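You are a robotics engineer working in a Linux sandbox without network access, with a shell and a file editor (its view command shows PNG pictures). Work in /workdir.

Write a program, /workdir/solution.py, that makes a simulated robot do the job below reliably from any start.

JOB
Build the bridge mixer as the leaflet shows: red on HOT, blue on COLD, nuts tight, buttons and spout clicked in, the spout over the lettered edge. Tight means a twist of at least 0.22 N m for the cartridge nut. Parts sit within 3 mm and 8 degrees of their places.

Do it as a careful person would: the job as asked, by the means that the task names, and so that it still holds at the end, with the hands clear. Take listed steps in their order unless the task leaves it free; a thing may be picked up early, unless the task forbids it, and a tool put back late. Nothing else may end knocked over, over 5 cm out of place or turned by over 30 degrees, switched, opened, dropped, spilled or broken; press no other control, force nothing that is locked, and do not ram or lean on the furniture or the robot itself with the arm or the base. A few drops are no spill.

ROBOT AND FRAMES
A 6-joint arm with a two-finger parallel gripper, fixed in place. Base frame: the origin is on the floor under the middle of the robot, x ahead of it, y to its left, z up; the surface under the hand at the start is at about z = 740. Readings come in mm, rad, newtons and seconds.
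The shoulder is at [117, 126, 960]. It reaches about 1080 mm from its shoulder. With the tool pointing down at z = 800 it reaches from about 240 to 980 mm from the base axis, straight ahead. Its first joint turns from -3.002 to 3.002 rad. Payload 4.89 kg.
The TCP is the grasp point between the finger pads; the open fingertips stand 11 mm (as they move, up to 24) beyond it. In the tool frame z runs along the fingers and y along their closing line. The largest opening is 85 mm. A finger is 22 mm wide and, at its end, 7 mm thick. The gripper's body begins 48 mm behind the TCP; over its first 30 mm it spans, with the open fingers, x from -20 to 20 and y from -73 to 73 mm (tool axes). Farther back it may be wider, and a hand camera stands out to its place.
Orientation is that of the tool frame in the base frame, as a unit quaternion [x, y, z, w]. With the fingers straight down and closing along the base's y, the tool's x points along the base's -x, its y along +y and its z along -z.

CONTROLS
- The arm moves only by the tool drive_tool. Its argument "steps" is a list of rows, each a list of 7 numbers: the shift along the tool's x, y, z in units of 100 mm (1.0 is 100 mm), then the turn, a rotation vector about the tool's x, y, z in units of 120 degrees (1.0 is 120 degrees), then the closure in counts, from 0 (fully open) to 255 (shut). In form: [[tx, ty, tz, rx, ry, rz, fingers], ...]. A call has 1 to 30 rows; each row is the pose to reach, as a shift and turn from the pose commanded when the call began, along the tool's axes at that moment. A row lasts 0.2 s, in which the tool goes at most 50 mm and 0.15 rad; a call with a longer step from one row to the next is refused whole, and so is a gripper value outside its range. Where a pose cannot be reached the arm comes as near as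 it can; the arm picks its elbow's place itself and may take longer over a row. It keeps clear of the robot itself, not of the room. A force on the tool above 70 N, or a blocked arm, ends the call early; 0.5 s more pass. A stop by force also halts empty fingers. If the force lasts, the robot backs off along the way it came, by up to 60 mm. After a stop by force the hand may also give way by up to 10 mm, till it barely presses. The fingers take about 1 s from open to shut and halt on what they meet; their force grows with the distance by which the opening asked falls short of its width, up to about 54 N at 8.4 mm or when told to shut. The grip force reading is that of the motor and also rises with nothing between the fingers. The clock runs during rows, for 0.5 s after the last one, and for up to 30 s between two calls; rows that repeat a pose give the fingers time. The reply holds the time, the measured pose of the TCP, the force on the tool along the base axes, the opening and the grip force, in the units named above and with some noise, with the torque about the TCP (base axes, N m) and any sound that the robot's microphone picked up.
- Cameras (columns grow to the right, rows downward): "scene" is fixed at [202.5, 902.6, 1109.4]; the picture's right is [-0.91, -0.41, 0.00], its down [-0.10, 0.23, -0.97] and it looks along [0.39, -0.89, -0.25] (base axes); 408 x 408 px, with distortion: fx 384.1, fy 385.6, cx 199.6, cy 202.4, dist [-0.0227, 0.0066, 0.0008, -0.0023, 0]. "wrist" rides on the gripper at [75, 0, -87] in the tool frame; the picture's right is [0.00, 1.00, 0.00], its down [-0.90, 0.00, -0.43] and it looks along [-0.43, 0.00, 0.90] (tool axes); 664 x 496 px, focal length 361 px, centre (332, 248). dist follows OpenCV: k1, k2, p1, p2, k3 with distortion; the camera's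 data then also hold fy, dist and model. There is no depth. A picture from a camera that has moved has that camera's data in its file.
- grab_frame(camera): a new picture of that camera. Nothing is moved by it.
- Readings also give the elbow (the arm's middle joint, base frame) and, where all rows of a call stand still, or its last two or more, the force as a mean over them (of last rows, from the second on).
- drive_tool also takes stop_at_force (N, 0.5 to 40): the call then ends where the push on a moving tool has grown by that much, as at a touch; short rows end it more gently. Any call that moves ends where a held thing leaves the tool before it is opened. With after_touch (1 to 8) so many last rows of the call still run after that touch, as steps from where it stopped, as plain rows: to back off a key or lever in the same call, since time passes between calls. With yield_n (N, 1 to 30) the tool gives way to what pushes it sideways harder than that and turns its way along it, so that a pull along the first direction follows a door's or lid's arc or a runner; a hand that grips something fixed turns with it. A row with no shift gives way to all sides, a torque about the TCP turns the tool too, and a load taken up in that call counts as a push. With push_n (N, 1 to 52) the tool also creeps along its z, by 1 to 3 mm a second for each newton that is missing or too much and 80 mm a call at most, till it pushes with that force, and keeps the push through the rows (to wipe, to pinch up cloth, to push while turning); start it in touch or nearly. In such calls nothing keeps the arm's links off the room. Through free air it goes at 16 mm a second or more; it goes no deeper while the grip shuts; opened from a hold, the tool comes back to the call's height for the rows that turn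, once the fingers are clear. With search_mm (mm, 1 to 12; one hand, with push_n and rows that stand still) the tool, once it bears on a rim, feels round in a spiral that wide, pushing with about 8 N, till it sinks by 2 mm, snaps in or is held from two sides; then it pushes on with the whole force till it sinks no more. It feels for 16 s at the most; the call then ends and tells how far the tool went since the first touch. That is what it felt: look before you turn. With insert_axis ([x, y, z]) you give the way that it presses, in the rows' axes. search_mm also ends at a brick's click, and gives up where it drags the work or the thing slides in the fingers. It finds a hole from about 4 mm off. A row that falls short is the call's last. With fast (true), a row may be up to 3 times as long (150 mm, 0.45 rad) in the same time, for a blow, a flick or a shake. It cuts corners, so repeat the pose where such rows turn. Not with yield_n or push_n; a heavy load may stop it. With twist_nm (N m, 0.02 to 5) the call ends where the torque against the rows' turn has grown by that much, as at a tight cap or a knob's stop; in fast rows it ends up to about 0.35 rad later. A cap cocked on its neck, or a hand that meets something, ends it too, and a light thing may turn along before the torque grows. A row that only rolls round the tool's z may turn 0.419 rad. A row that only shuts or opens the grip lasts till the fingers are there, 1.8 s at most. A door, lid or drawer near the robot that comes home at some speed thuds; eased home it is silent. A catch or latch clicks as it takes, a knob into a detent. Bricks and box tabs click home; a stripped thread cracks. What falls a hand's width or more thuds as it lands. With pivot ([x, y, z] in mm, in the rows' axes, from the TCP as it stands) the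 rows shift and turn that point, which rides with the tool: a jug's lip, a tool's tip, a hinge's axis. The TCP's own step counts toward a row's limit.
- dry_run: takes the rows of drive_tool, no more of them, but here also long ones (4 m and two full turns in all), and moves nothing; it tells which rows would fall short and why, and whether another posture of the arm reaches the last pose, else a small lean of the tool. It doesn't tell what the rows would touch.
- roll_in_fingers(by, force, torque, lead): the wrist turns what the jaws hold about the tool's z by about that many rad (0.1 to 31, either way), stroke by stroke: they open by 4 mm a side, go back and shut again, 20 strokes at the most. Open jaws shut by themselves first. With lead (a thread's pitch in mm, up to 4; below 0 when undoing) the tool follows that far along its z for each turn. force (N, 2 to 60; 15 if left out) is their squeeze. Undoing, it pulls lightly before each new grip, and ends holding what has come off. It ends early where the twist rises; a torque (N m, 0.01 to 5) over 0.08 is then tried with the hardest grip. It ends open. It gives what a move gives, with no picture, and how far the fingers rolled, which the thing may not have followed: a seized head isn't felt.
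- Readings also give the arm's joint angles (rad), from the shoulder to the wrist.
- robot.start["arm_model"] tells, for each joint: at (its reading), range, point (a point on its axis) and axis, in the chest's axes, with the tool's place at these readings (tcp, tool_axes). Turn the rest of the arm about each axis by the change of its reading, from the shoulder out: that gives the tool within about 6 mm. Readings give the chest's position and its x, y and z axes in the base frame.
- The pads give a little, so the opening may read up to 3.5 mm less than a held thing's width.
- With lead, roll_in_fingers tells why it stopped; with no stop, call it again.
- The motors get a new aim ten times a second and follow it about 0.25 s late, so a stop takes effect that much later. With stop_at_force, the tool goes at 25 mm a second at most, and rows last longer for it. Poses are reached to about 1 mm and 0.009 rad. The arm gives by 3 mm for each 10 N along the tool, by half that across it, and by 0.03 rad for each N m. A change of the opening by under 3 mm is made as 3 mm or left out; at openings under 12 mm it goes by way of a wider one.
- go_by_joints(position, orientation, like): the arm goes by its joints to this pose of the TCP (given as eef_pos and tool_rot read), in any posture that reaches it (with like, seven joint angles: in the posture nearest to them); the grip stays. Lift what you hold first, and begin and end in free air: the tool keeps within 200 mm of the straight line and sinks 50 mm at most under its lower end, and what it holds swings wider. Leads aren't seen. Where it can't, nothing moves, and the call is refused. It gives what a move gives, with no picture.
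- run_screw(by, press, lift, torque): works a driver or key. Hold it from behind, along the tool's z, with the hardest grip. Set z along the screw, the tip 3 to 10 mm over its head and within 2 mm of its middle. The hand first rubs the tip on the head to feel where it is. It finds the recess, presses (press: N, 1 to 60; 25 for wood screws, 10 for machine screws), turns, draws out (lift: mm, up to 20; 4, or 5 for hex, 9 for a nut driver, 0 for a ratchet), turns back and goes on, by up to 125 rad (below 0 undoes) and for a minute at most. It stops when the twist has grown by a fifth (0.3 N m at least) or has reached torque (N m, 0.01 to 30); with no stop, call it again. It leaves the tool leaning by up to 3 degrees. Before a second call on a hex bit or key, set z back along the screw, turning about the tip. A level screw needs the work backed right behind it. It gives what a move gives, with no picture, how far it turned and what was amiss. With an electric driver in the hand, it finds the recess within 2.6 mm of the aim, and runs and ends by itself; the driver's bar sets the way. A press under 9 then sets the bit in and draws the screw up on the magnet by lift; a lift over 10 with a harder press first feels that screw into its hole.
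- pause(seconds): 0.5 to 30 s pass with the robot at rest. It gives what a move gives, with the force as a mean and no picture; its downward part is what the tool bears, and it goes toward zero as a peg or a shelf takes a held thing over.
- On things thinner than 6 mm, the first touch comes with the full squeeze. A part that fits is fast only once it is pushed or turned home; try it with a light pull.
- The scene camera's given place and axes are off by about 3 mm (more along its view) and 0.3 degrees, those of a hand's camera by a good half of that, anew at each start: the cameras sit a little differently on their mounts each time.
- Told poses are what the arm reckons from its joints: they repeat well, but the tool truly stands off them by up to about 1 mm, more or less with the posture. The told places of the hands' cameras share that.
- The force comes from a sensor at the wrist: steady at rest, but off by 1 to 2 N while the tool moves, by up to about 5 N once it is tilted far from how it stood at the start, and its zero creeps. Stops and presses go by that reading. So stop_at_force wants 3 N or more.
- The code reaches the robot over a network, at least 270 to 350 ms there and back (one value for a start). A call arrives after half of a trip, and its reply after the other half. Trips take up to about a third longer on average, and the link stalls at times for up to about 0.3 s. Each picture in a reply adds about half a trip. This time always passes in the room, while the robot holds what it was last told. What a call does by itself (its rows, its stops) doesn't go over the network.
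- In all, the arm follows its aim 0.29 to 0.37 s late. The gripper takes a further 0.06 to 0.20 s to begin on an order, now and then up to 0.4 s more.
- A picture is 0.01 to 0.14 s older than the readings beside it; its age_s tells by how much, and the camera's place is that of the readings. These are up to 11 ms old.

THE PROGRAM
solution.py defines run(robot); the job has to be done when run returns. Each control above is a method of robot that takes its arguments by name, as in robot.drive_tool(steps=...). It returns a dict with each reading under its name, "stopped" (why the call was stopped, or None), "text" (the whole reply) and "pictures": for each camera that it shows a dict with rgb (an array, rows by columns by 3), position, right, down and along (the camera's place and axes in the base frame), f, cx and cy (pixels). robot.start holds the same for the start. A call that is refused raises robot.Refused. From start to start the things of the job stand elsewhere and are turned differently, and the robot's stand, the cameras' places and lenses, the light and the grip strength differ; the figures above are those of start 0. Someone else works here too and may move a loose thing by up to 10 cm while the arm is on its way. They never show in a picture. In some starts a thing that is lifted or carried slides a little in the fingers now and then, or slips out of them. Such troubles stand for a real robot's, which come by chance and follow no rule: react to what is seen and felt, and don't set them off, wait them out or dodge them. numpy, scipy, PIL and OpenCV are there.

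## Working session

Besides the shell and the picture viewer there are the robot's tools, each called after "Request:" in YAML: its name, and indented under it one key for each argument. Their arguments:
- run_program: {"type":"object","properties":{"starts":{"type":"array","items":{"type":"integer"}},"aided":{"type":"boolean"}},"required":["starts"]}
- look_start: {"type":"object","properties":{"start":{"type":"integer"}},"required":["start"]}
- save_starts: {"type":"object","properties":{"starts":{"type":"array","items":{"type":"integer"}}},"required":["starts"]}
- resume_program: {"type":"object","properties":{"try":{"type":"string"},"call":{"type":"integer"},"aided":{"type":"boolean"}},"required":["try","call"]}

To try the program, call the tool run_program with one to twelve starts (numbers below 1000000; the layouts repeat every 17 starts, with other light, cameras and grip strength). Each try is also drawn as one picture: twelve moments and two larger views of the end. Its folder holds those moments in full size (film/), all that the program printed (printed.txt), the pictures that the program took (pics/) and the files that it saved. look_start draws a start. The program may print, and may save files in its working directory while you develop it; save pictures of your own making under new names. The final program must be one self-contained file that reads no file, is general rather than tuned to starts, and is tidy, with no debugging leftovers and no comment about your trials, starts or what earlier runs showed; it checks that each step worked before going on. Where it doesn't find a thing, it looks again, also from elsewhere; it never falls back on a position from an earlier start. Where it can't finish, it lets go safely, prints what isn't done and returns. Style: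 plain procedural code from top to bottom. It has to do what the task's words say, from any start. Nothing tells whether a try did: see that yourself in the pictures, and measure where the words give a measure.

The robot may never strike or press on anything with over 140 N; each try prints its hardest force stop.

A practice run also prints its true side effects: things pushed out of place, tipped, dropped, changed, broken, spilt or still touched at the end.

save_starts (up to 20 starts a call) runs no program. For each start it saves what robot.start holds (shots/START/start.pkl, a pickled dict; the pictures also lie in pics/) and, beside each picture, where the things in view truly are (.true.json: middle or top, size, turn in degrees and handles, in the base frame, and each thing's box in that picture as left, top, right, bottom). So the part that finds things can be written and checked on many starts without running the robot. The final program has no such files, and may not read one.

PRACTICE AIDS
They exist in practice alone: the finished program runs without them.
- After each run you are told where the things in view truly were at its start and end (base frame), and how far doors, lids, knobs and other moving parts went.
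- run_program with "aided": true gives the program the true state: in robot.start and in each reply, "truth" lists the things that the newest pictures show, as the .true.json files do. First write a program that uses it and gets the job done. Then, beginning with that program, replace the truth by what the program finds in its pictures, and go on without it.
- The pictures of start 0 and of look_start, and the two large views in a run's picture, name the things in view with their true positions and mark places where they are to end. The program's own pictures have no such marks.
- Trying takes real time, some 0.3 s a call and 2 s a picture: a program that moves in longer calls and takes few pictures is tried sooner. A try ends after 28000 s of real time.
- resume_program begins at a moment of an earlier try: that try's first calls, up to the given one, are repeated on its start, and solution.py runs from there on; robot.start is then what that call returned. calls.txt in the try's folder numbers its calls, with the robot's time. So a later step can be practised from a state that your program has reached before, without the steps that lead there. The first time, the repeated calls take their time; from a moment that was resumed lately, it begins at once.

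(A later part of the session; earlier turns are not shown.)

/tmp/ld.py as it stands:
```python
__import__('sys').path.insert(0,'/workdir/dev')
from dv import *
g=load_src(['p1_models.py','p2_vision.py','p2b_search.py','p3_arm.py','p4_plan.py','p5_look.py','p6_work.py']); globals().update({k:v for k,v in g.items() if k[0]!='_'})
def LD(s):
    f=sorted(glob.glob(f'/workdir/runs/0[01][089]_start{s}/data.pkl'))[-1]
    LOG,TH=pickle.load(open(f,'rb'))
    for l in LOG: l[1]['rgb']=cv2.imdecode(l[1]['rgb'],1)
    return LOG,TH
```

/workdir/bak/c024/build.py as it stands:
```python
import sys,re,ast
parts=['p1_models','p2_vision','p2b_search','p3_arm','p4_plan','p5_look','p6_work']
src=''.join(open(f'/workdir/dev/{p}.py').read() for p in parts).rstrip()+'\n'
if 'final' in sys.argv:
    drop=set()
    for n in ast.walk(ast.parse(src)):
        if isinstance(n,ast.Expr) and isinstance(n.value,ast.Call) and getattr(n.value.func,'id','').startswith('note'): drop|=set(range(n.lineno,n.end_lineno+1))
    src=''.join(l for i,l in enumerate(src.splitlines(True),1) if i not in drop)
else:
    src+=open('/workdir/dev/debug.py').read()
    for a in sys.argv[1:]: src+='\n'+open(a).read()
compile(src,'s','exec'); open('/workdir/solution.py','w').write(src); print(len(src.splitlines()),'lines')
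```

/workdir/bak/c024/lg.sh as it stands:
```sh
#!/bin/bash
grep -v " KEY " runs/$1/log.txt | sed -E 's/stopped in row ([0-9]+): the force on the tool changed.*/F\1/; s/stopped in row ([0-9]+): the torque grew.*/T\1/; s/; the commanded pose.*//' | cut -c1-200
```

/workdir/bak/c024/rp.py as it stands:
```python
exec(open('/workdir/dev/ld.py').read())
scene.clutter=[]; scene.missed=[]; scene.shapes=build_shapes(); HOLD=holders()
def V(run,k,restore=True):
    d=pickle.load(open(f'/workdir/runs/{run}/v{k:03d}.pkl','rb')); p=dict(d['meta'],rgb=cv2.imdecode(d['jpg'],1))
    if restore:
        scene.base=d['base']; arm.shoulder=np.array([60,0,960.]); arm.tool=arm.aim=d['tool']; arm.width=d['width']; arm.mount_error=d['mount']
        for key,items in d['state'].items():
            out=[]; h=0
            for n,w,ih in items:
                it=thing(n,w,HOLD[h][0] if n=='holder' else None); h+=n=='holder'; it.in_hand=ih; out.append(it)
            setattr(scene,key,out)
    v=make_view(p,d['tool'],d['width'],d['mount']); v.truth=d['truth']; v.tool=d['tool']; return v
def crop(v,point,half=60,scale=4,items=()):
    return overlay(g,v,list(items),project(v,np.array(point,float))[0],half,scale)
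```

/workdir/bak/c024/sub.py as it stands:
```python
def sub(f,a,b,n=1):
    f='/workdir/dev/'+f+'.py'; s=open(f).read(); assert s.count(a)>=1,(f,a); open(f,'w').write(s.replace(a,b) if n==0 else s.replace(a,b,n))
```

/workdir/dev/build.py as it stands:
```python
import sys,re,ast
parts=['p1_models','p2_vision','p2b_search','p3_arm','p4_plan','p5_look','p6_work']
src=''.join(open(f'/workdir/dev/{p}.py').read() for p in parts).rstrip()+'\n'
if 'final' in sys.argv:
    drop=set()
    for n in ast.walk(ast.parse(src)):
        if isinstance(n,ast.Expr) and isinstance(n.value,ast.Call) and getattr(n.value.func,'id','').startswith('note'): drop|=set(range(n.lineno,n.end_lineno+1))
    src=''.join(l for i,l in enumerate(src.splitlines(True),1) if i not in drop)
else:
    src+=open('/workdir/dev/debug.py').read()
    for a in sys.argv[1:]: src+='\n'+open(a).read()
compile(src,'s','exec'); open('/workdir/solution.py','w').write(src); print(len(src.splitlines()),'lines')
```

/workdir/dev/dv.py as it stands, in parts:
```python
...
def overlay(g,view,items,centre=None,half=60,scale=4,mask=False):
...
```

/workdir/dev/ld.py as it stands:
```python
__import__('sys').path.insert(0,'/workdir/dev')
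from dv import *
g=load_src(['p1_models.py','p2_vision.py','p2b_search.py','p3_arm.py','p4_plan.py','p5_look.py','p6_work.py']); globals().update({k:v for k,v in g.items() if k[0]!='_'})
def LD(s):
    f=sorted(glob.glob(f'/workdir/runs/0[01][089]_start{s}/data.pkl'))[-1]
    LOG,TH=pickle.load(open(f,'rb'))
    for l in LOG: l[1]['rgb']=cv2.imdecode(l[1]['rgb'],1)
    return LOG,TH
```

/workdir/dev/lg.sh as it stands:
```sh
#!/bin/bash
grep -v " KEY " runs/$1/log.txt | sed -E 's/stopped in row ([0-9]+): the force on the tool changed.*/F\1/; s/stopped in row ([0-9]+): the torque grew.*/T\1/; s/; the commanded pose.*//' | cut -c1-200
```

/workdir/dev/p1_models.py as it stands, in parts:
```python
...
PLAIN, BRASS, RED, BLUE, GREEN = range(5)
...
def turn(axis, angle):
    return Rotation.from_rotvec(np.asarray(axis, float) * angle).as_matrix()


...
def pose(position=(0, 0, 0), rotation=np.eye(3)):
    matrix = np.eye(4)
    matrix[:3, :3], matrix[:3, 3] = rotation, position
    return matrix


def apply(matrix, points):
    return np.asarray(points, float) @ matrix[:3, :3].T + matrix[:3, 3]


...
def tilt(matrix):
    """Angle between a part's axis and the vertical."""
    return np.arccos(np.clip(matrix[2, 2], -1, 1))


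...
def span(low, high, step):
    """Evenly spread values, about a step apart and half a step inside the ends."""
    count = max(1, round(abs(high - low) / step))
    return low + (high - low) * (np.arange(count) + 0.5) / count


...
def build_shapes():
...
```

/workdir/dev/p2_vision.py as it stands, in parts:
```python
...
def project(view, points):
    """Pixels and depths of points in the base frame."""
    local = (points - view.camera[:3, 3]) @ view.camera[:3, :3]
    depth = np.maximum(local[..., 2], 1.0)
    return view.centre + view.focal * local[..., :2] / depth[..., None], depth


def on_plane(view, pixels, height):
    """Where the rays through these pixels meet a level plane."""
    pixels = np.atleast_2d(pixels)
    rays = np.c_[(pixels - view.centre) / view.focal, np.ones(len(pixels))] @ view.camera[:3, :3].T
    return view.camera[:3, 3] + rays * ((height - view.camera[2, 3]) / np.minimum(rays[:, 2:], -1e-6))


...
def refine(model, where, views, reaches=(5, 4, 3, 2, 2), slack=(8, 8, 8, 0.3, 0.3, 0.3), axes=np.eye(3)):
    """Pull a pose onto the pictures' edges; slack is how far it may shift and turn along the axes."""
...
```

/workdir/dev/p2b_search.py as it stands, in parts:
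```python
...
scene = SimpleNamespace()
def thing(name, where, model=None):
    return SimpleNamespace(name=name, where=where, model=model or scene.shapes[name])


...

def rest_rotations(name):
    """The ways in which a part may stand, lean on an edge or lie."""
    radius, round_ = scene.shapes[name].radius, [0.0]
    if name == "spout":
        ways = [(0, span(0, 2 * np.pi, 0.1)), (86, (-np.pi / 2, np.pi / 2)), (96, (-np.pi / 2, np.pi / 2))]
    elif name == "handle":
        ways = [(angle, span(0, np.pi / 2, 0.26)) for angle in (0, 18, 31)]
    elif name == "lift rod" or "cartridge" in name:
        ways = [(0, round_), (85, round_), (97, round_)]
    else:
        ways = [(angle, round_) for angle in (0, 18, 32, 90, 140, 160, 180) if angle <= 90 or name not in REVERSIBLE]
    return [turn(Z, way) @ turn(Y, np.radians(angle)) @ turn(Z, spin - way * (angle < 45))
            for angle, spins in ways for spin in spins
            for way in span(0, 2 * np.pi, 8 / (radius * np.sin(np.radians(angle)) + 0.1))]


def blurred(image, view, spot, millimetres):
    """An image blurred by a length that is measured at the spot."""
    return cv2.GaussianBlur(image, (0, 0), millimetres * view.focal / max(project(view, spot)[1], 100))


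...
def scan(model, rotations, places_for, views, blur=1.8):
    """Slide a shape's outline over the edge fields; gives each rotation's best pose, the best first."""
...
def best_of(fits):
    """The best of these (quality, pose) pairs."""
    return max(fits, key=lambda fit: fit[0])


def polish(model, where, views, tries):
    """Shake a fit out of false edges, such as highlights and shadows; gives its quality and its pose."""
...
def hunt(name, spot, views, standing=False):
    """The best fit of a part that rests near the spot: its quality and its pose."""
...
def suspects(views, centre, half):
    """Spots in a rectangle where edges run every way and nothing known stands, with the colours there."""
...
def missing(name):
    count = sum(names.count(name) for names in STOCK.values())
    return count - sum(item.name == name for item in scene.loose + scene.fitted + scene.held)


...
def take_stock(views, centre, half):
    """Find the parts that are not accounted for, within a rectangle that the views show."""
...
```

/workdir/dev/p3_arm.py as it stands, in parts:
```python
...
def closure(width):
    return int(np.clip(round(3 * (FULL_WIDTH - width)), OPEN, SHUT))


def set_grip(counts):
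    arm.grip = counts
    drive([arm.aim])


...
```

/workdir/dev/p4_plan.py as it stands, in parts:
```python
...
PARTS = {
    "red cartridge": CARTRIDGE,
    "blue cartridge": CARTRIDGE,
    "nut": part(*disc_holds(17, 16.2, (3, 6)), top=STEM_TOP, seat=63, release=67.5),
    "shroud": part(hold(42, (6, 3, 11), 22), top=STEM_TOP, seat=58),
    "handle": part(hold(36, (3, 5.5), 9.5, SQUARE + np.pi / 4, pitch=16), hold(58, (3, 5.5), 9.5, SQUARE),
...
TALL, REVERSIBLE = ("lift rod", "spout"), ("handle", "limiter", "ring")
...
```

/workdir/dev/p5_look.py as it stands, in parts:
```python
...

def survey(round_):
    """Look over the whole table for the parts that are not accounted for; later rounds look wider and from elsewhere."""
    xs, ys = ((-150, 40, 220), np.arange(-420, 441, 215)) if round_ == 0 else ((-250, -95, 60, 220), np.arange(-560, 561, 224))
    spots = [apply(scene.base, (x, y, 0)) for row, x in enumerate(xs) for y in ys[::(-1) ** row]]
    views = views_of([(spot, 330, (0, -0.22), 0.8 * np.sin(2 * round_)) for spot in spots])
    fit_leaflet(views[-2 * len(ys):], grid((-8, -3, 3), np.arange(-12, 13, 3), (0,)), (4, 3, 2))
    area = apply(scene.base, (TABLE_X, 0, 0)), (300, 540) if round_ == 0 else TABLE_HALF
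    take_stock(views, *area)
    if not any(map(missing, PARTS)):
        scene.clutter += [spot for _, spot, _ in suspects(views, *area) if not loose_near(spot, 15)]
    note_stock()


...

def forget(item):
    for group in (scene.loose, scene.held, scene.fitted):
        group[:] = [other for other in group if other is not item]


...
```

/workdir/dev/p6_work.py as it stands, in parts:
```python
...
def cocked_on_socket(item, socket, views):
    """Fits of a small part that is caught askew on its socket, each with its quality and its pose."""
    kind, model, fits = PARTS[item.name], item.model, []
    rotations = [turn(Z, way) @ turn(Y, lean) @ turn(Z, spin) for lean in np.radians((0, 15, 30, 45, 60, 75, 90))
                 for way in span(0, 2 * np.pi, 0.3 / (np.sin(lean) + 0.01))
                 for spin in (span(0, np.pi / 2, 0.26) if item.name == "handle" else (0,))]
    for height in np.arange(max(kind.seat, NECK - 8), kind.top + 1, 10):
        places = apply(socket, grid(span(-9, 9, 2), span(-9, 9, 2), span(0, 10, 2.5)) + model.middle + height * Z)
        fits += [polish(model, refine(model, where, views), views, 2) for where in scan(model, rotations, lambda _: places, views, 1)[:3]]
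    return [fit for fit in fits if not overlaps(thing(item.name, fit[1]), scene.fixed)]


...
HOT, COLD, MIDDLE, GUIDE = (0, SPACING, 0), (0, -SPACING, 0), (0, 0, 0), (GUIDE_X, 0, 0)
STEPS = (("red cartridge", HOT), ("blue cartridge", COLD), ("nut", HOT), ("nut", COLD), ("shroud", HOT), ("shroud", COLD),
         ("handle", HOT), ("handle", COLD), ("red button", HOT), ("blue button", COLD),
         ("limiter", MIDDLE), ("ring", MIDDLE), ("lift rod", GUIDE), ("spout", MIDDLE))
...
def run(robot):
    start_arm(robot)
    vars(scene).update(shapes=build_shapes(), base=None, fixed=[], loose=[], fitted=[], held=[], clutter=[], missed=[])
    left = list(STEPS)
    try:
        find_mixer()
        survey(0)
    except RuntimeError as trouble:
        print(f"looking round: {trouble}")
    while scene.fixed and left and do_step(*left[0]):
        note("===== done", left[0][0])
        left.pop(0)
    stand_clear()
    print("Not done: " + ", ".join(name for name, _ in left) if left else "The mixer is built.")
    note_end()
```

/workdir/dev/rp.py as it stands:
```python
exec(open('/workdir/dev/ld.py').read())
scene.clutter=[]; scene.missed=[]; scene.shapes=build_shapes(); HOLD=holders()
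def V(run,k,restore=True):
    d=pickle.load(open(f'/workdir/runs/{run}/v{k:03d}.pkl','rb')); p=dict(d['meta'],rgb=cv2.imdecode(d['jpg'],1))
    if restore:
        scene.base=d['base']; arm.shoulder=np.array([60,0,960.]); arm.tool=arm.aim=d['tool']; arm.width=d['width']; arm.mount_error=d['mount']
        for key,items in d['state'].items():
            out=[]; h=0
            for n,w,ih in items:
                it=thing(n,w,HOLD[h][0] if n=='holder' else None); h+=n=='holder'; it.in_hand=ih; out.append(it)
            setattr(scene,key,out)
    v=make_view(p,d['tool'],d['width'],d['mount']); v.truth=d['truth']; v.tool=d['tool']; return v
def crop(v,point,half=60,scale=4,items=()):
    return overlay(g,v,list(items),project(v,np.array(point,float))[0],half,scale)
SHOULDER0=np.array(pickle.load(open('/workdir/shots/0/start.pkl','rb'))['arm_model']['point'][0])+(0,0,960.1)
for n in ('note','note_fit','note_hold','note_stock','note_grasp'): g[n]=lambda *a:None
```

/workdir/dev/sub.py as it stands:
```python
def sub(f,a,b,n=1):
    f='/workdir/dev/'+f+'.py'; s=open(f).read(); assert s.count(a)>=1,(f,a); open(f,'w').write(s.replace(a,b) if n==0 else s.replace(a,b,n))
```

Request:
run_program:
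  starts: [38,40,44,60,46,48,50,52]
  aided: true

```text
start 38: the program ran to its end; ended at 1219 s after 593 calls; force stops 0; side effects: mixer shroud hot was dropped, not set down; mixer nut cold was dropped, not set down; mixer handle cold was dropped, not set down; picture: runs/025_start38/film.png
truly, at the start (base frame, mm): red cartridge middle [627.0, -178.0, 787.0], turned -100.0 degrees; tap shroud middle [581.0, 252.0, 769.0], turned -80.0 degrees; cross handle middle [684.0, 357.0, 749.0], turned 3.0 degrees; blue cartridge middle [781.0, -19.0, 787.0], turned 129.0 degrees; tap shroud middle [758.0, -221.0, 769.0], turned -167.0 degrees; cross handle middle [800.0, -369.0, 752.0], turned 36.0 degrees; flow limiter middle [708.0, -281.0, 760.0], turned -166.0 degrees; spout ring middle [747.0, 334.0, 756.0], turned 73.0 degrees; lift rod middle [835.0, -215.0, 793.0], turned -90.0 degrees; cartridge nut middle [537.0, 150.0, 755.0], turned 89.0 degrees; red button middle [838.0, 105.0, 758.0], turned 0.0 degrees; cartridge nut middle [512.0, -221.0, 748.0], turned -67.0 degrees; blue button middle [751.0, 148.0, 758.0], turned -105.0 degrees; swan-neck spout middle [829.0, 348.0, 760.0], turned 100.0 degrees
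truly, at the end (base frame, mm): tap shroud middle [660.0, -92.0, 827.0], turned -59.0 degrees; cross handle middle [660.0, 63.0, 855.0], turned 0.0 degrees; tap shroud middle [660.0, 63.0, 827.0], turned -145.0 degrees; cross handle middle [660.0, -93.0, 855.0], turned -90.0 degrees; spout ring middle [660.0, -14.0, 818.0], turned 108.0 degrees; lift rod middle [694.0, -15.0, 815.0], turned -90.0 degrees; red button middle [660.0, 63.0, 871.0], turned 0.0 degrees; blue button middle [660.0, -93.0, 871.0], turned -102.0 degrees; swan-neck spout middle [624.0, -16.0, 870.0], turned -89.0 degrees; mixer base middle [660.0, -15.0, 789.0], turned -90.0 degrees; mixer board middle [710.0, -15.0, 758.0], turned -90.0 degrees; mixer leaflet middle [995.0, -7.0, 873.0], turned -91.0 degrees
forced drop blue cartridge
blue cartridge: it slipped out
forced drop nut
nut: it slipped out
forced drop shroud
shroud: it slipped out
forced drop handle
handle: it slipped out
forced drop handle
handle: it slipped out
spout: it slipped out
The mixer is built.

start 40: the program ran to its end; ended at 1234 s after 568 calls; force stops 0; side effects: mixer shroud cold on the floor; picture: runs/025_start40/film.png
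truly, at the start (base frame, mm): red cartridge middle [619.0, -270.0, 787.0], turned 23.0 degrees; tap shroud middle [544.0, 387.0, 763.0], turned -16.0 degrees; cross handle middle [685.0, 347.0, 761.0], turned 24.0 degrees; blue cartridge middle [748.0, 54.0, 787.0], turned 159.0 degrees; tap shroud middle [773.0, -153.0, 769.0], turned -16.0 degrees; cross handle middle [698.0, -281.0, 761.0], turned 174.0 degrees; flow limiter middle [814.0, -237.0, 760.0], turned -18.0 degrees; spout ring middle [780.0, 263.0, 760.0], turned 171.0 degrees; lift rod middle [835.0, -165.0, 793.0], turned -90.0 degrees; cartridge nut middle [530.0, 253.0, 757.0], turned -95.0 degrees; red button middle [798.0, 1.0, 758.0], turned 77.0 degrees; cartridge nut middle [590.0, -220.0, 760.0], turned -81.0 degrees; blue button middle [822.0, 175.0, 758.0], turned -16.0 degrees; swan-neck spout middle [865.0, 356.0, 758.0], turned 25.0 degrees
truly, at the end (base frame, mm): red cartridge middle [660.0, 113.0, 835.0], turned 89.0 degrees; tap shroud middle [660.0, 114.0, 827.0], turned 33.0 degrees; cross handle middle [685.0, 347.0, 761.0], turned 24.0 degrees; blue cartridge middle [660.0, -43.0, 835.0], turned 90.0 degrees; cross handle middle [698.0, -281.0, 761.0], turned 174.0 degrees; flow limiter middle [814.0, -237.0, 760.0], turned -18.0 degrees; spout ring middle [780.0, 263.0, 760.0], turned 171.0 degrees; lift rod middle [835.0, -165.0, 793.0], turned -90.0 degrees; red button middle [798.0, 1.0, 758.0], turned 77.0 degrees; cartridge nut middle [660.0, -43.0, 823.0], turned 25.0 degrees; blue button middle [822.0, 175.0, 758.0], turned -16.0 degrees; swan-neck spout middle [865.0, 356.0, 758.0], turned 25.0 degrees; mixer base middle [660.0, 35.0, 789.0], turned -90.0 degrees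; mixer board middle [710.0, 35.0, 758.0], turned -90.0 degrees; mixer leaflet middle [991.0, 0.0, 873.0], turned -88.0 degrees
forced drop nut
nut: it slipped out
nut: it did not come up
nut: it has been moved
forced drop shroud
shroud: it slipped out
shroud: it is not to be seen
shroud: it is not to be seen
shroud: it is not to be seen
shroud: it is not to be seen
shroud: it is not to be seen
shroud: test: too many surveys
shroud: test: too many surveys
shroud: test: too many surveys
shroud: test: too many surveys
shroud: test: too many surveys
shroud: test: too many surveys
shroud: test: too many surveys
shroud: test: too many surveys
Not done: shroud, handle, handle, red button, blue button, limiter, ring, lift rod, spout

start 44: the program ran to its end; ended at 1212 s after 566 calls; force stops 0; side effects: none; picture: runs/025_start44/film.png
truly, at the start (base frame, mm): red cartridge middle [644.0, -101.0, 787.0], turned 9.0 degrees; tap shroud middle [574.0, 362.0, 769.0], turned -57.0 degrees; cross handle middle [724.0, 345.0, 761.0], turned -109.0 degrees; blue cartridge middle [772.0, 206.0, 787.0], turned -140.0 degrees; tap shroud middle [769.0, -33.0, 769.0], turned 177.0 degrees; cross handle middle [813.0, -198.0, 761.0], turned 178.0 degrees; flow limiter middle [888.0, -160.0, 748.0], turned -91.0 degrees; spout ring middle [787.0, 433.0, 756.0], turned -28.0 degrees; lift rod middle [835.0, -115.0, 793.0], turned -90.0 degrees; cartridge nut middle [504.0, 309.0, 748.0], turned -33.0 degrees; red button middle [801.0, 30.0, 758.0], turned -156.0 degrees; cartridge nut middle [596.0, -263.0, 756.0], turned 122.0 degrees; blue button middle [801.0, 308.0, 758.0], turned -5.0 degrees; swan-neck spout middle [671.0, 456.0, 760.0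], turned 90.0 degrees
truly, at the end (base frame, mm): tap shroud middle [660.0, 164.0, 827.0], turned -68.0 degrees; cross handle middle [660.0, 163.0, 855.0], turned 179.0 degrees; tap shroud middle [659.0, 7.0, 827.0], turned -179.0 degrees; cross handle middle [660.0, 6.0, 855.0], turned 90.0 degrees; spout ring middle [660.0, 86.0, 818.0], turned -34.0 degrees; lift rod middle [694.0, 85.0, 815.0], turned -95.0 degrees; red button middle [660.0, 163.0, 871.0], turned -157.0 degrees; blue button middle [660.0, 7.0, 871.0], turned -14.0 degrees; swan-neck spout middle [623.0, 85.0, 870.0], turned -90.0 degrees; mixer base middle [660.0, 85.0, 789.0], turned -90.0 degrees; mixer board middle [710.0, 85.0, 758.0], turned -90.0 degrees; mixer leaflet middle [985.0, 85.0, 873.0], turned -90.0 degrees
forced drop nut
nut: it slipped out
nut: it slipped out
forced drop handle
handle: it slipped out
forced drop blue button
blue button: it slipped out
lift rod: it slipped out
The mixer is built.

start 60: the program ran to its end; ended at 751 s after 344 calls; force stops 0; side effects: none; picture: runs/025_start60/film.png
truly, at the start (base frame, mm): red cartridge middle [670.0, -296.0, 787.0], turned 151.0 degrees; tap shroud middle [693.0, 364.0, 769.0], turned 84.0 degrees; cross handle middle [771.0, 365.0, 761.0], turned -74.0 degrees; blue cartridge middle [885.0, -16.0, 787.0], turned -127.0 degrees; tap shroud middle [932.0, 126.0, 769.0], turned 62.0 degrees; cross handle middle [785.0, -255.0, 761.0], turned -60.0 degrees; flow limiter middle [908.0, -241.0, 760.0], turned -176.0 degrees; spout ring middle [848.0, 406.0, 748.0], turned 111.0 degrees; lift rod middle [935.0, -165.0, 793.0], turned -90.0 degrees; cartridge nut middle [617.0, 184.0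, 748.0], turned -101.0 degrees; red button middle [920.0, 39.0, 758.0], turned 100.0 degrees; cartridge nut middle [636.0, -156.0, 755.0], turned 168.0 degrees; blue button middle [826.0, 247.0, 758.0], turned 35.0 degrees; swan-neck spout middle [1014.0, 311.0, 759.0], turned 134.0 degrees
truly, at the end (base frame, mm): red cartridge middle [776.0, 180.0, 778.0], turned 158.0 degrees; tap shroud middle [693.0, 364.0, 769.0], turned 84.0 degrees; cross handle middle [771.0, 365.0, 761.0], turned -74.0 degrees; blue cartridge middle [885.0, -16.0, 787.0], turned -127.0 degrees; tap shroud middle [932.0, 126.0, 769.0], turned 62.0 degrees; cross handle middle [785.0, -255.0, 761.0], turned -60.0 degrees; flow limiter middle [908.0, -241.0, 760.0], turned -176.0 degrees; spout ring middle [848.0, 406.0, 748.0], turned 111.0 degrees; lift rod middle [935.0, -165.0, 793.0], turned -90.0 degrees; cartridge nut middle [617.0, 184.0, 748.0], turned -101.0 degrees; red button middle [920.0, 39.0, 758.0], turned 100.0 degrees; cartridge nut middle [636.0, -156.0, 755.0], turned 168.0 degrees; blue button middle [826.0, 247.0, 758.0], turned 35.0 degrees; swan-neck spout middle [1014.0, 311.0, 759.0], turned 134.0 degrees; mixer base middle [760.0, 35.0, 789.0], turned -90.0 degrees; mixer board middle [810.0, 35.0, 758.0], turned -90.0 degrees
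forced drop red cartridge
red cartridge: it slipped out
red cartridge: it is not to be seen
red cartridge: it is not to be seen
red cartridge: it is not to be seen
red cartridge: it is not to be seen
red cartridge: it is not to be seen
red cartridge: test: too many surveys
red cartridge: test: too many surveys
red cartridge: test: too many surveys
red cartridge: test: too many surveys
red cartridge: test: too many surveys
red cartridge: test: too many surveys
red cartridge: test: too many surveys
Not done: red cartridge, blue cartridge, nut, nut, shroud, shroud, handle, handle, red button, blue button, limiter, ring, lift rod, spout

start 46: the program ran to its end; ended at 1505 s after 740 calls; force stops 0; side effects: none; picture: runs/025_start46/film.png
truly, at the start (base frame, mm): red cartridge middle [667.0, -86.0, 787.0], turned 45.0 degrees; tap shroud middle [632.0, 455.0, 763.0], turned -49.0 degrees; cross handle middle [787.0, 466.0, 761.0], turned -23.0 degrees; blue cartridge middle [885.0, 122.0, 787.0], turned 174.0 degrees; tap shroud middle [935.0, 53.0, 769.0], turned 45.0 degrees; cross handle middle [942.0, -211.0, 758.0], turned 170.0 degrees; flow limiter middle [844.0, -120.0, 760.0], turned -172.0 degrees; spout ring middle [843.0, 365.0, 760.0], turned 38.0 degrees; lift rod middle [935.0, -65.0, 793.0], turned -90.0 degrees; cartridge nut middle [619.0, 341.0, 748.0], turned -83.0 degrees; red button middle [824.0, -54.0, 758.0], turned 33.0 degrees; cartridge nut middle [729.0, -100.0, 760.0], turned -72.0 degrees; blue button middle [922.0, 262.0, 758.0], turned -178.0 degrees; swan-neck spout middle [962.0, 477.0, 758.0], turned 59.0 degrees
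truly, at the end (base frame, mm): tap shroud middle [761.0, 57.0, 827.0], turned -34.0 degrees; cross handle middle [761.0, 213.0, 855.0], turned 90.0 degrees; tap shroud middle [760.0, 213.0, 827.0], turned 56.0 degrees; cross handle middle [760.0, 57.0, 855.0], turned -180.0 degrees; spout ring middle [760.0, 135.0, 818.0], turned -90.0 degrees; lift rod middle [794.0, 136.0, 815.0], turned -89.0 degrees; red button middle [760.0, 213.0, 871.0], turned 32.0 degrees; blue button middle [760.0, 57.0, 871.0], turned 157.0 degrees; swan-neck spout middle [724.0, 135.0, 870.0], turned -89.0 degrees; mixer base middle [760.0, 135.0, 789.0], turned -90.0 degrees; mixer board middle [810.0, 135.0, 758.0], turned -90.0 degrees; mixer leaflet middle [1090.0, 159.0, 873.0], turned -89.0 degrees
forced drop red cartridge
red cartridge: it slipped out
forced drop blue cartridge
blue cartridge: it slipped out
forced drop nut
nut: it slipped out
forced drop shroud
shroud: it slipped out
forced drop handle
handle: it slipped out
handle: stopped in row 6: the held thing left the tool; the commanded pose is now the measured one
forced drop handle
handle: it slipped out
forced drop blue button
blue button: it slipped out
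ring: stopped in row 5: the held thing left the tool; the commanded pose is now the measured one
ring: stopped in row 9: the held thing left the tool; the commanded pose is now the measured one
spout: stopped in row 24: the held thing left the tool; the commanded pose is now the measured one
The mixer is built.

start 48: the program ran to its end; ended at 1025 s after 482 calls; force stops 0; side effects: none; picture: runs/025_start48/film.png
truly, at the start (base frame, mm): red cartridge middle [518.0, -102.0, 775.0], turned 162.0 degrees; tap shroud middle [600.0, 415.0, 757.0], turned -11.0 degrees; cross handle middle [706.0, 322.0, 761.0], turned 179.0 degrees; blue cartridge middle [842.0, 186.0, 787.0], turned 23.0 degrees; tap shroud middle [777.0, 99.0, 769.0], turned 158.0 degrees; cross handle middle [879.0, -284.0, 757.0], turned 167.0 degrees; flow limiter middle [896.0, -194.0, 748.0], turned 98.0 degrees; spout ring middle [830.0, 387.0, 755.0], turned 51.0 degrees; lift rod middle [835.0, -165.0, 793.0], turned -90.0 degrees; cartridge nut middle [539.0, 220.0, 755.0], turned -105.0 degrees; red button middle [808.0, -105.0, 758.0], turned 20.0 degrees; cartridge nut middle [513.0, -261.0, 748.0], turned 59.0 degrees; blue button middle [767.0, 203.0, 758.0], turned -143.0 degrees; swan-neck spout middle [731.0, 410.0, 759.0], turned 90.0 degrees; mixer base middle [660.0, 35.0, 789.0], turned -90.0 degrees; mixer board middle [710.0, 35.0, 758.0], turned -90.0 degrees
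truly, at the end (base frame, mm): tap shroud middle [660.0, -43.0, 827.0], turned -82.0 degrees; cross handle middle [659.0, 113.0, 855.0], turned 90.0 degrees; tap shroud middle [660.0, 113.0, 827.0], turned 143.0 degrees; cross handle middle [659.0, -43.0, 855.0], turned 180.0 degrees; spout ring middle [659.0, 36.0, 818.0], turned -120.0 degrees; lift rod middle [694.0, 35.0, 815.0], turned 145.0 degrees; red button middle [660.0, 113.0, 872.0], turned 42.0 degrees; blue button middle [660.0, -43.0, 871.0], turned -142.0 degrees; swan-neck spout middle [623.0, 34.0, 870.0], turned -89.0 degrees; mixer base middle [660.0, 35.0, 789.0], turned -90.0 degrees; mixer board middle [710.0, 35.0, 758.0], turned -90.0 degrees; mixer leaflet middle [992.0, 53.0, 873.0], turned -89.0 degrees
forced drop red cartridge
red cartridge: it slipped out
forced drop red button
red button: it slipped out
forced drop lift rod
lift rod: it slipped out
The mixer is built.

start 50: the program ran to its end; ended at 1274 s after 614 calls; force stops 0; side effects: none; picture: runs/025_start50/film.png
truly, at the start (base frame, mm): red cartridge middle [656.0, -90.0, 787.0], turned 144.0 degrees; tap shroud middle [687.0, 368.0, 769.0], turned 6.0 degrees; cross handle middle [770.0, 390.0, 753.0], turned 96.0 degrees; blue cartridge middle [856.0, 223.0, 787.0], turned 12.0 degrees; tap shroud middle [873.0, -106.0, 769.0], turned -17.0 degrees; cross handle middle [843.0, -321.0, 752.0], turned 23.0 degrees; flow limiter middle [961.0, -295.0, 760.0], turned 12.0 degrees; spout ring middle [880.0, 404.0, 748.0], turned 130.0 degrees; lift rod middle [935.0, -165.0, 793.0], turned -90.0 degrees; cartridge nut middle [630.0, 167.0, 748.0], turned 116.0 degrees; red button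 middle [857.0, 109.0, 758.0], turned 28.0 degrees; cartridge nut middle [676.0, -302.0, 760.0], turned -45.0 degrees; blue button middle [936.0, 67.0, 758.0], turned -152.0 degrees; swan-neck spout middle [961.0, 318.0, 762.0], turned 72.0 degrees
truly, at the end (base frame, mm): tap shroud middle [760.0, -43.0, 827.0], turned -7.0 degrees; cross handle middle [760.0, 113.0, 855.0], turned -90.0 degrees; tap shroud middle [760.0, 113.0, 827.0], turned -13.0 degrees; cross handle middle [760.0, -43.0, 855.0], turned 0.0 degrees; spout ring middle [760.0, 35.0, 818.0], turned -34.0 degrees; lift rod middle [794.0, 35.0, 815.0], turned -90.0 degrees; red button middle [760.0, 113.0, 871.0], turned 37.0 degrees; blue button middle [761.0, -43.0, 871.0], turned -157.0 degrees; swan-neck spout middle [724.0, 35.0, 870.0], turned -90.0 degrees; mixer base middle [760.0, 35.0, 789.0], turned -90.0 degrees; mixer board middle [810.0, 35.0, 758.0], turned -90.0 degrees; mixer leaflet middle [1085.0, 35.0, 873.0], turned -90.0 degrees
red cartridge: it slipped out
forced drop nut
nut: it slipped out
nut: it did not come up
forced drop nut
nut: it slipped out
nut: it did not come up
forced drop shroud
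shroud: it slipped out
shroud: it has been moved
shroud: it slipped out
forced drop handle
handle: it slipped out
spout: stopped in row 6: the held thing left the tool; the commanded pose is now the measured one
The mixer is built.

start 52: the program ran to its end; ended at 1310 s after 626 calls; force stops 0; side effects: none; picture: runs/025_start52/film.png
truly, at the start (base frame, mm): red cartridge middle [618.0, -317.0, 775.0], turned 173.0 degrees; tap shroud middle [636.0, 415.0, 757.0], turned -126.0 degrees; cross handle middle [740.0, 385.0, 757.0], turned -164.0 degrees; blue cartridge middle [749.0, 159.0, 787.0], turned 155.0 degrees; tap shroud middle [849.0, -14.0, 769.0], turned -111.0 degrees; cross handle middle [799.0, -319.0, 752.0], turned 35.0 degrees; spout ring middle [852.0, 394.0, 748.0], turned -168.0 degrees; lift rod middle [835.0, -165.0, 793.0], turned -90.0 degrees; cartridge nut middle [537.0, 267.0, 755.0], turned -24.0 degrees; red button middle [784.0, -39.0, 758.0], turned -92.0 degrees; cartridge nut middle [539.0, -209.0, 755.0], turned 107.0 degrees; blue button middle [723.0, 223.0, 758.0], turned -34.0 degrees; swan-neck spout middle [838.0, 286.0, 819.0], turned 0.0 degrees; mixer base middle [660.0, 35.0, 789.0], turned -90.0 degrees
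truly, at the end (base frame, mm): tap shroud middle [661.0, -42.0, 827.0], turned 162.0 degrees; cross handle middle [660.0, 114.0, 855.0], turned -179.0 degrees; tap shroud middle [660.0, 114.0, 827.0], turned -108.0 degrees; cross handle middle [661.0, -43.0, 855.0], turned 90.0 degrees; spout ring middle [660.0, 36.0, 818.0], turned -126.0 degrees; lift rod middle [694.0, 35.0, 816.0], turned -94.0 degrees; red button middle [660.0, 113.0, 871.0], turned -130.0 degrees; blue button middle [660.0, -43.0, 871.0], turned -33.0 degrees; swan-neck spout middle [624.0, 36.0, 870.0], turned -91.0 degrees; mixer base middle [660.0, 35.0, 789.0], turned -90.0 degrees; mixer board middle [710.0, 35.0, 758.0], turned -90.0 degrees; mixer leaflet middle [993.0, 35.0, 873.0], turned -88.0 degrees
forced drop red cartridge
red cartridge: it slipped out
forced drop handle
handle: it slipped out
handle: stopped in row 9: the held thing left the tool; the commanded pose is now the measured one
ring: stopped in row 24: the held thing left the tool; the commanded pose is now the measured one
lift rod: it slipped out
The mixer is built.
```

```bash
cd /workdir; export OMP_NUM_THREADS=1 OPENBLAS_NUM_THREADS=1 && bash dev/lg.sh 025_start60 | sed -n 10,24p | cut -c1-140; for r in 40 50; do bash dev/lg.sh 025_start$r | grep -B4 -A8 -m1 "did not come up" | cut -c1-140; done; cat > /tmp/a.py <<'E'
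exec(open('/workdir/dev/rp.py').read())
import re
L=open('/workdir/runs/025_start60/log.txt').read()
k=int(re.findall(r'p(\d+) stock missing \[.red',L)[0]); print(k)
views=[V('025_start60',j) for j in range(k-3,k+1)]
t=[t for v in views for t in v.truth if t['name']=='red cartridge'][0]; print(t,scene.base[:3,3])
S=suspects(views,apply(scene.base,HOT),(160,170))
print([(c,s.round(),round(l,2)) for c,s,l in S][:8])
m=scene.shapes['red cartridge']
f,w=hunt('red cartridge',[s for c,s,l in S if c==RED][0],views); print(f,apply(w,m.middle),tilt(w))
cv2.imwrite('/tmp/a.png',np.hstack([overlay(g,v,[(m,w)],project(v,np.array(t['centre']))[0],70,2.5) for v in views]))
E
python3 /tmp/a.py
```

```text
 145 p28 lifted (0.2 0.0 -0.9) 8.00 None
 149 p28 FORCED DROP red cartridge (2.2 20.1 0.0)
 154 p29 TROUBLE it slipped out
 164 p32 in socket red cartridge 0.14 moved (0.0 0.0 0.0) ERR(-15.8 -67.3 58.2) tilt 0/135 yaw+21
 177 p36 stock missing ['red cartridge'] real 634
 183 p37 follow 0.68 0.68 (-0.1 -0.0 0.0) 2
 268 p61 stock missing ['red cartridge'] real 725
 268 p61 TROUBLE it is not to be seen
 290 p62 follow 0.68 0.68 (0.1 0.0 0.0) 2
 375 p86 stock missing ['red cartridge'] real 818
 375 p86 TROUBLE it is not to be seen
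 397 p87 follow 0.69 0.69 (0.1 0.1 0.0) 2
 482 p111 stock missing ['red cartridge'] real 918
 482 p111 TROUBLE it is not to be seen
 507 p112 follow 0.67 0.68 (0.2 -0.1 0.0) 2
 356 p55 near nut 0.75 0.78 moved (0.2 0.1 0.2) ERR(0.1 0.7 -0.2) tilt 0/0
 359 p55 in (-0.5 -0.5 -0.1) None
 361 p55 width 34.00 34
 364 p55 lifted (1.5 0.3 0.7) 34.00 F1
 364 p55 TROUBLE it did not come up
 372 p57 hold w34.0 q0.52 ERR(0.0 -0.0 0.5) tilt 0/1 firm (0.2 -0.0 0.1)(-0.0 0.0 -0.0) q0.65 slid (0.2 0.0 0.1)(0.0 -1.1 0.0) q0.66 
 375 p57 set down (0.2 -0.4 -0.1) F2
 382 p58 follow 0.69 0.66 (-0.2 -0.3 0.0) 2
 390 p60 inspect nut 0.74 0.72 0.74 moved (0.0 0.3 0.1) ERR(0.4 0.1 0.2) tilt 0/0
 390 p60 grasp direct w34 p0 l0 o16 (440.4 -284.9 748.2)
 394 p61 by hand (-0.0 0.5 0.0) 0.01 0.02
 394 p61 near nut 0.02 0.72 moved (-0.1 0.5 0.0) ERR(-52.7 -7.5 0.2) tilt 0/0
 394 p61 TROUBLE it has been moved
 271 p56 near nut 0.72 0.75 moved (-0.0 -0.2 0.0) ERR(0.3 0.0 -0.4) tilt 0/0
 274 p56 in (-0.5 0.3 -0.0) None
 276 p56 width 34.40 34
 279 p56 lifted (-1.4 -0.4 0.1) 34.40 F1
 279 p56 TROUBLE it did not come up
 286 p58 hold w34.4 q0.40 ERR(0.8 0.5 0.4) tilt 0/1 firm (0.4 -0.0 0.2)(-0.0 -0.2 -0.0) q0.64 slid (0.6 0.0 0.0)(0.0 -1.7 0.1) q0.64 
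 289 p58 set down (-0.3 -0.4 0.1) F2
 296 p59 follow 0.72 0.73 (0.2 -0.0 0.0) 2
 303 p61 inspect nut 0.73 0.72 0.73 moved (0.1 0.2 -0.1) ERR(0.5 0.1 0.1) tilt 0/0
 303 p61 grasp direct w34 p0 l0 o16 (540.5 255.1 748.1)
 308 p62 by hand (-0.1 -0.0 -0.0) 0.67 0.70
 308 p62 near nut 0.70 0.72 moved (-0.2 -0.0 -0.0) ERR(0.3 0.1 0.0) tilt 0/0
 311 p62 in (-0.4 0.4 0.4) None
36
{'name': 'red cartridge', 'centre': [776.0, 180.0, 778.0], 'size': [25.0, 25.0, 70.0], 'yaw': 158.0, 'tilt': 135, 'foot_top_z': [743.0, 813.0]} [760.60355933  34.44353351 753.31671455]
[(0, array([783., 190., 765.]), np.float64(0.39)), (2, array([773., 155., 787.]), np.float64(0.34)), (0, array([773., 155., 787.]), np.float64(0.28)), (2, array([778., 185., 765.]), np.float64(0.27)), (0, array([638., 160., 753.]), np.float64(0.17)), (0, array([878.,   5., 765.]), np.float64(0.16)), (1, array([778., 190., 765.]), np.float64(0.14))]
0.19889665200436227 [773.80654382 144.89536235 782.6171745 ] 1.827824096751855
```

View /tmp/a.png

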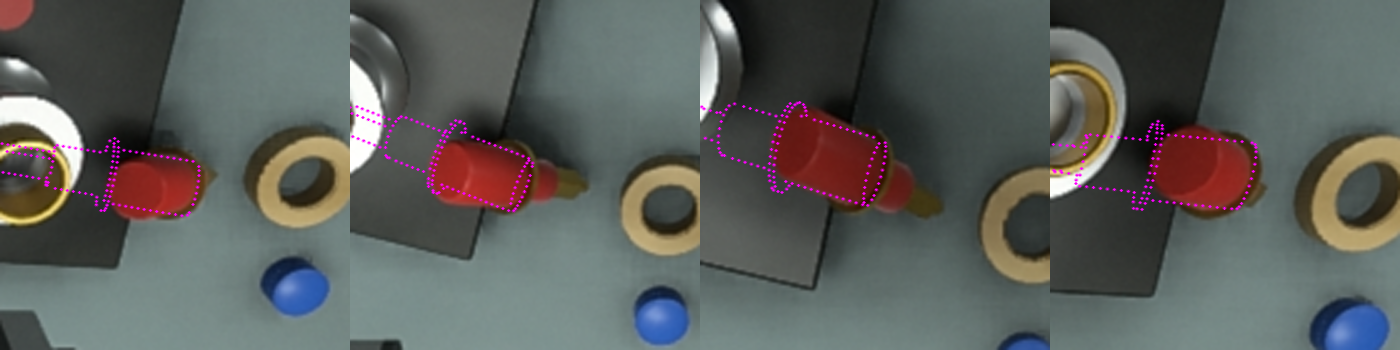

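```bash
cd /workdir && export OMP_NUM_THREADS=1 OPENBLAS_NUM_THREADS=1 && cat > /tmp/e.py <<'E'
exec(open('/workdir/dev/sub.py').read())
s=open('/workdir/dev/p2b_search.py').read()
a=s.index('def rest_rotations'); b=s.index('def blurred')
s=s[:a]+'''def rest_rotations(name):
    """The ways in which a part may stand, lean on an edge or lie. One that has gone astray may be caught at any slant."""
    slants = [slant for slant in range(15, 180, 15) if name in scene.astray]
    if name == "spout":
        ways = [(0, span(0, 2 * np.pi, 0.1)), (86, np.radians((-90, 90))), (96, np.radians((-90, 90)))]
        ways += [(slant, np.radians((-115, -65, 65, 115))) for slant in slants if abs(slant - 90) < 20]
    elif name == "handle":
        ways = [(slant, span(0, np.pi / 2, 0.26)) for slant in (0, 18, 31, *slants[2:])]
    elif name == "lift rod" or "cartridge" in name:
        ways = [(slant, [0]) for slant in (0, 85, 97, *slants)]
    else:
        ways = [(slant, [0]) for slant in (0, 180, *(slants or (18, 32, 90, 140, 160)))]
    return [turn(Z, way) @ turn(Y, np.radians(slant)) @ turn(Z, spin - way * (slant < 45))
            for slant, spins in ways if slant <= 90 or name not in REVERSIBLE for spin in spins
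            for way in span(0, 2 * np.pi, 8 / (scene.shapes[name].radius * np.sin(np.radians(slant)) + 0.1))]


'''+s[b:]
open('/workdir/dev/p2b_search.py','w').write(s)
sub('p6_work','''    kind, model, fits = PARTS[item.name], item.model, []
    rotations = [turn(Z, way) @ turn(Y, lean) @ turn(Z, spin) for lean in np.radians((0, 15, 30, 45, 60, 75, 90))
                 for way in span(0, 2 * np.pi, 0.3 / (np.sin(lean) + 0.01))
                 for spin in (span(0, np.pi / 2, 0.26) if item.name == "handle" else (0,))]
''','''    kind, model, rotations, fits = PARTS[item.name], item.model, rest_rotations(item.name), []
''')
sub('p6_work','''    forget(item)
    set_grip(closure(50))
''','''    forget(item)
    scene.astray.add(item.name)
    set_grip(closure(50))
''')
sub('p6_work','''    vars(scene).update(shapes=build_shapes(), base=None, fixed=[], loose=[], fitted=[], held=[], clutter=[], missed=[])''',
'''    vars(scene).update(shapes=build_shapes(), base=None, fixed=[], loose=[], fitted=[], held=[],
                       astray=set(), clutter=[], missed=[])''')
sub('p5_look','''        survey(round_)
    for _ in range(3):''','''        scene.astray.add(name)
        survey(round_)
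    for _ in range(3):''')
E
python3 /tmp/e.py; sed -i 's/^scene.clutter=\[\];/scene.astray=set(); scene.clutter=[];/' dev/rp.py; cat > /tmp/a.py <<'E'
exec(open('/workdir/dev/rp.py').read())
import re,time
TN={'nut': 'cartridge nut', 'shroud': 'tap shroud', 'handle': 'cross handle', 'limiter': 'flow limiter', 'ring': 'spout ring', 'spout': 'swan-neck spout'}
scene.astray=set(PARTS)
def err(name,w,views):
    return min([np.linalg.norm(apply(w,scene.shapes[name].middle)-t['centre']) for v in views for t in v.truth if t['name']==TN.get(name,name)]+[999])
for run,k,name in [('024_start44',146,'limiter'),('024_start44',154,'ring'),('024_start40',100,'ring'),('024_start34',113,'handle'),('024_start34',82,'nut')]:
    views=[V(run,j) for j in (k-1,k)]; t0=time.time()
    sock=scene.base@pose(STEPS[len(scene.fitted)][1]); it=thing(name,sock)
    fit,w=best_of([(0,sock)]+cocked_on_socket(it,sock,views))
    print(run,k,name,'%.2f'%fit,'err %.1f'%err(name,w,views),'%.0fs'%(time.time()-t0))
for f in sorted(glob.glob('/workdir/runs/02[45]*/log.txt')):
    run=f.split('/')[-2]; L=open(f).read().split('\n'); out=[]
    for i,l in enumerate(L):
        if 'stock missing' in l and any('slipped' in x or 'left the tool' in x for x in L[i-3:i]):
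            k=int(re.search(r'p(\d+)',l)[1]); views=[V(run,j) for j in range(k-3,k+1)]
            name=[n for n in PARTS if missing(n)][0]; t0=time.time(); n=len(scene.loose); scene.clutter=[]
            c=np.mean([on_plane(v,v.centre+(0,-0.25*v.focal),scene.base[2,3])[0] for v in views],0)
            take_stock(views,c,(160,170))
            out.append('%s:%s(%s,%ds)'%(name,'%.0f'%err(name,scene.loose[-1].where,views) if len(scene.loose)>n else 'none','was found' if '[]' in l else 'was none',time.time()-t0))
    print(run,' '.join(out),flush=True)
E
timeout 570 python3 /tmp/a.py
```

```text
024_start44 146 limiter 0.52 err 1.3 0s
024_start44 154 ring 0.38 err 2.2 0s
024_start40 100 ring 0.24 err 60.4 0s
024_start34 113 handle 0.21 err 110.5 5s
024_start34 82 nut 0.19 err 80.0 2s
024_start34 red cartridge:1(was found,1s) red cartridge:0(was found,1s) nut:1(was found,3s) handle:2(was none,15s) red button:2(was found,0s) blue button:1(was found,0s) limiter:1(was found,0s)
024_start36 nut:1(was found,1s) lift rod:54(was found,10s)
024_start37 
024_start38 handle:0(was found,9s) blue button:0(was found,0s)
024_start40 ring:1(was none,4s)
024_start42 blue cartridge:1(was found,1s) blue button:1(was found,0s) limiter:none(was none,0s) spout:1(was found,9s)
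024_start44 red cartridge:1(was found,1s) red cartridge:1(was found,1s) red button:1(was found,0s) ring:none(was none,4s)
024_start60 ring:1(was found,5s)
025_start38 nut:1(was found,0s) shroud:0(was found,1s) handle:2(was found,7s) spout:1(was found,10s)
025_start40 shroud:none(was none,0s)
025_start44 nut:1(was found,0s) nut:1(was found,1s) handle:1(was found,13s) blue button:1(was found,0s) lift rod:0(was found,0s)
025_start46 red cartridge:none(was none,0s) nut:1(was found,1s) handle:none(was none,8s) handle:2(was found,4s) handle:1(was found,15s) ring:1(was found,6s) ring:2(was found,5s) spout:1(was found,9s)
025_start48 lift rod:5(was found,6s)
025_start50 red cartridge:1(was found,1s) shroud:1(was found,6s) spout:1(was found,36s)
025_start52 red cartridge:1(was found,1s) handle:none(was none,13s) handle:1(was found,13s) ring:1(was found,4s) lift rod:1(was found,0s)
025_start60 red cartridge:2(was none,3s)
```

```bash
cd /workdir && export OMP_NUM_THREADS=1 OPENBLAS_NUM_THREADS=1 && cat > /tmp/e.py <<'E'
exec(open('/workdir/dev/sub.py').read())
sub('p6_work','''        fits += [polish(model, refine(model, where, views), views, 2) for where in scan(model, rotations, lambda _: places, views, 1)[:3]]''',
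'''        guesses = scan(model, rotations, lambda _: places, views, 1)
        fits += [polish(model, refine(model, where, views), views, 6) for where in guesses[:5]]''')
E
python3 /tmp/e.py; sed -i '/^for f in sorted/,$d' /tmp/a.py; python3 /tmp/a.py; python3 dev/build.py
```

```text
024_start44 146 limiter 0.51 err 1.3 1s
024_start44 154 ring 0.58 err 0.6 1s
024_start40 100 ring 0.24 err 60.4 1s
024_start34 113 handle 0.21 err 119.7 6s
024_start34 82 nut 0.21 err 78.6 5s
2016 lines
```

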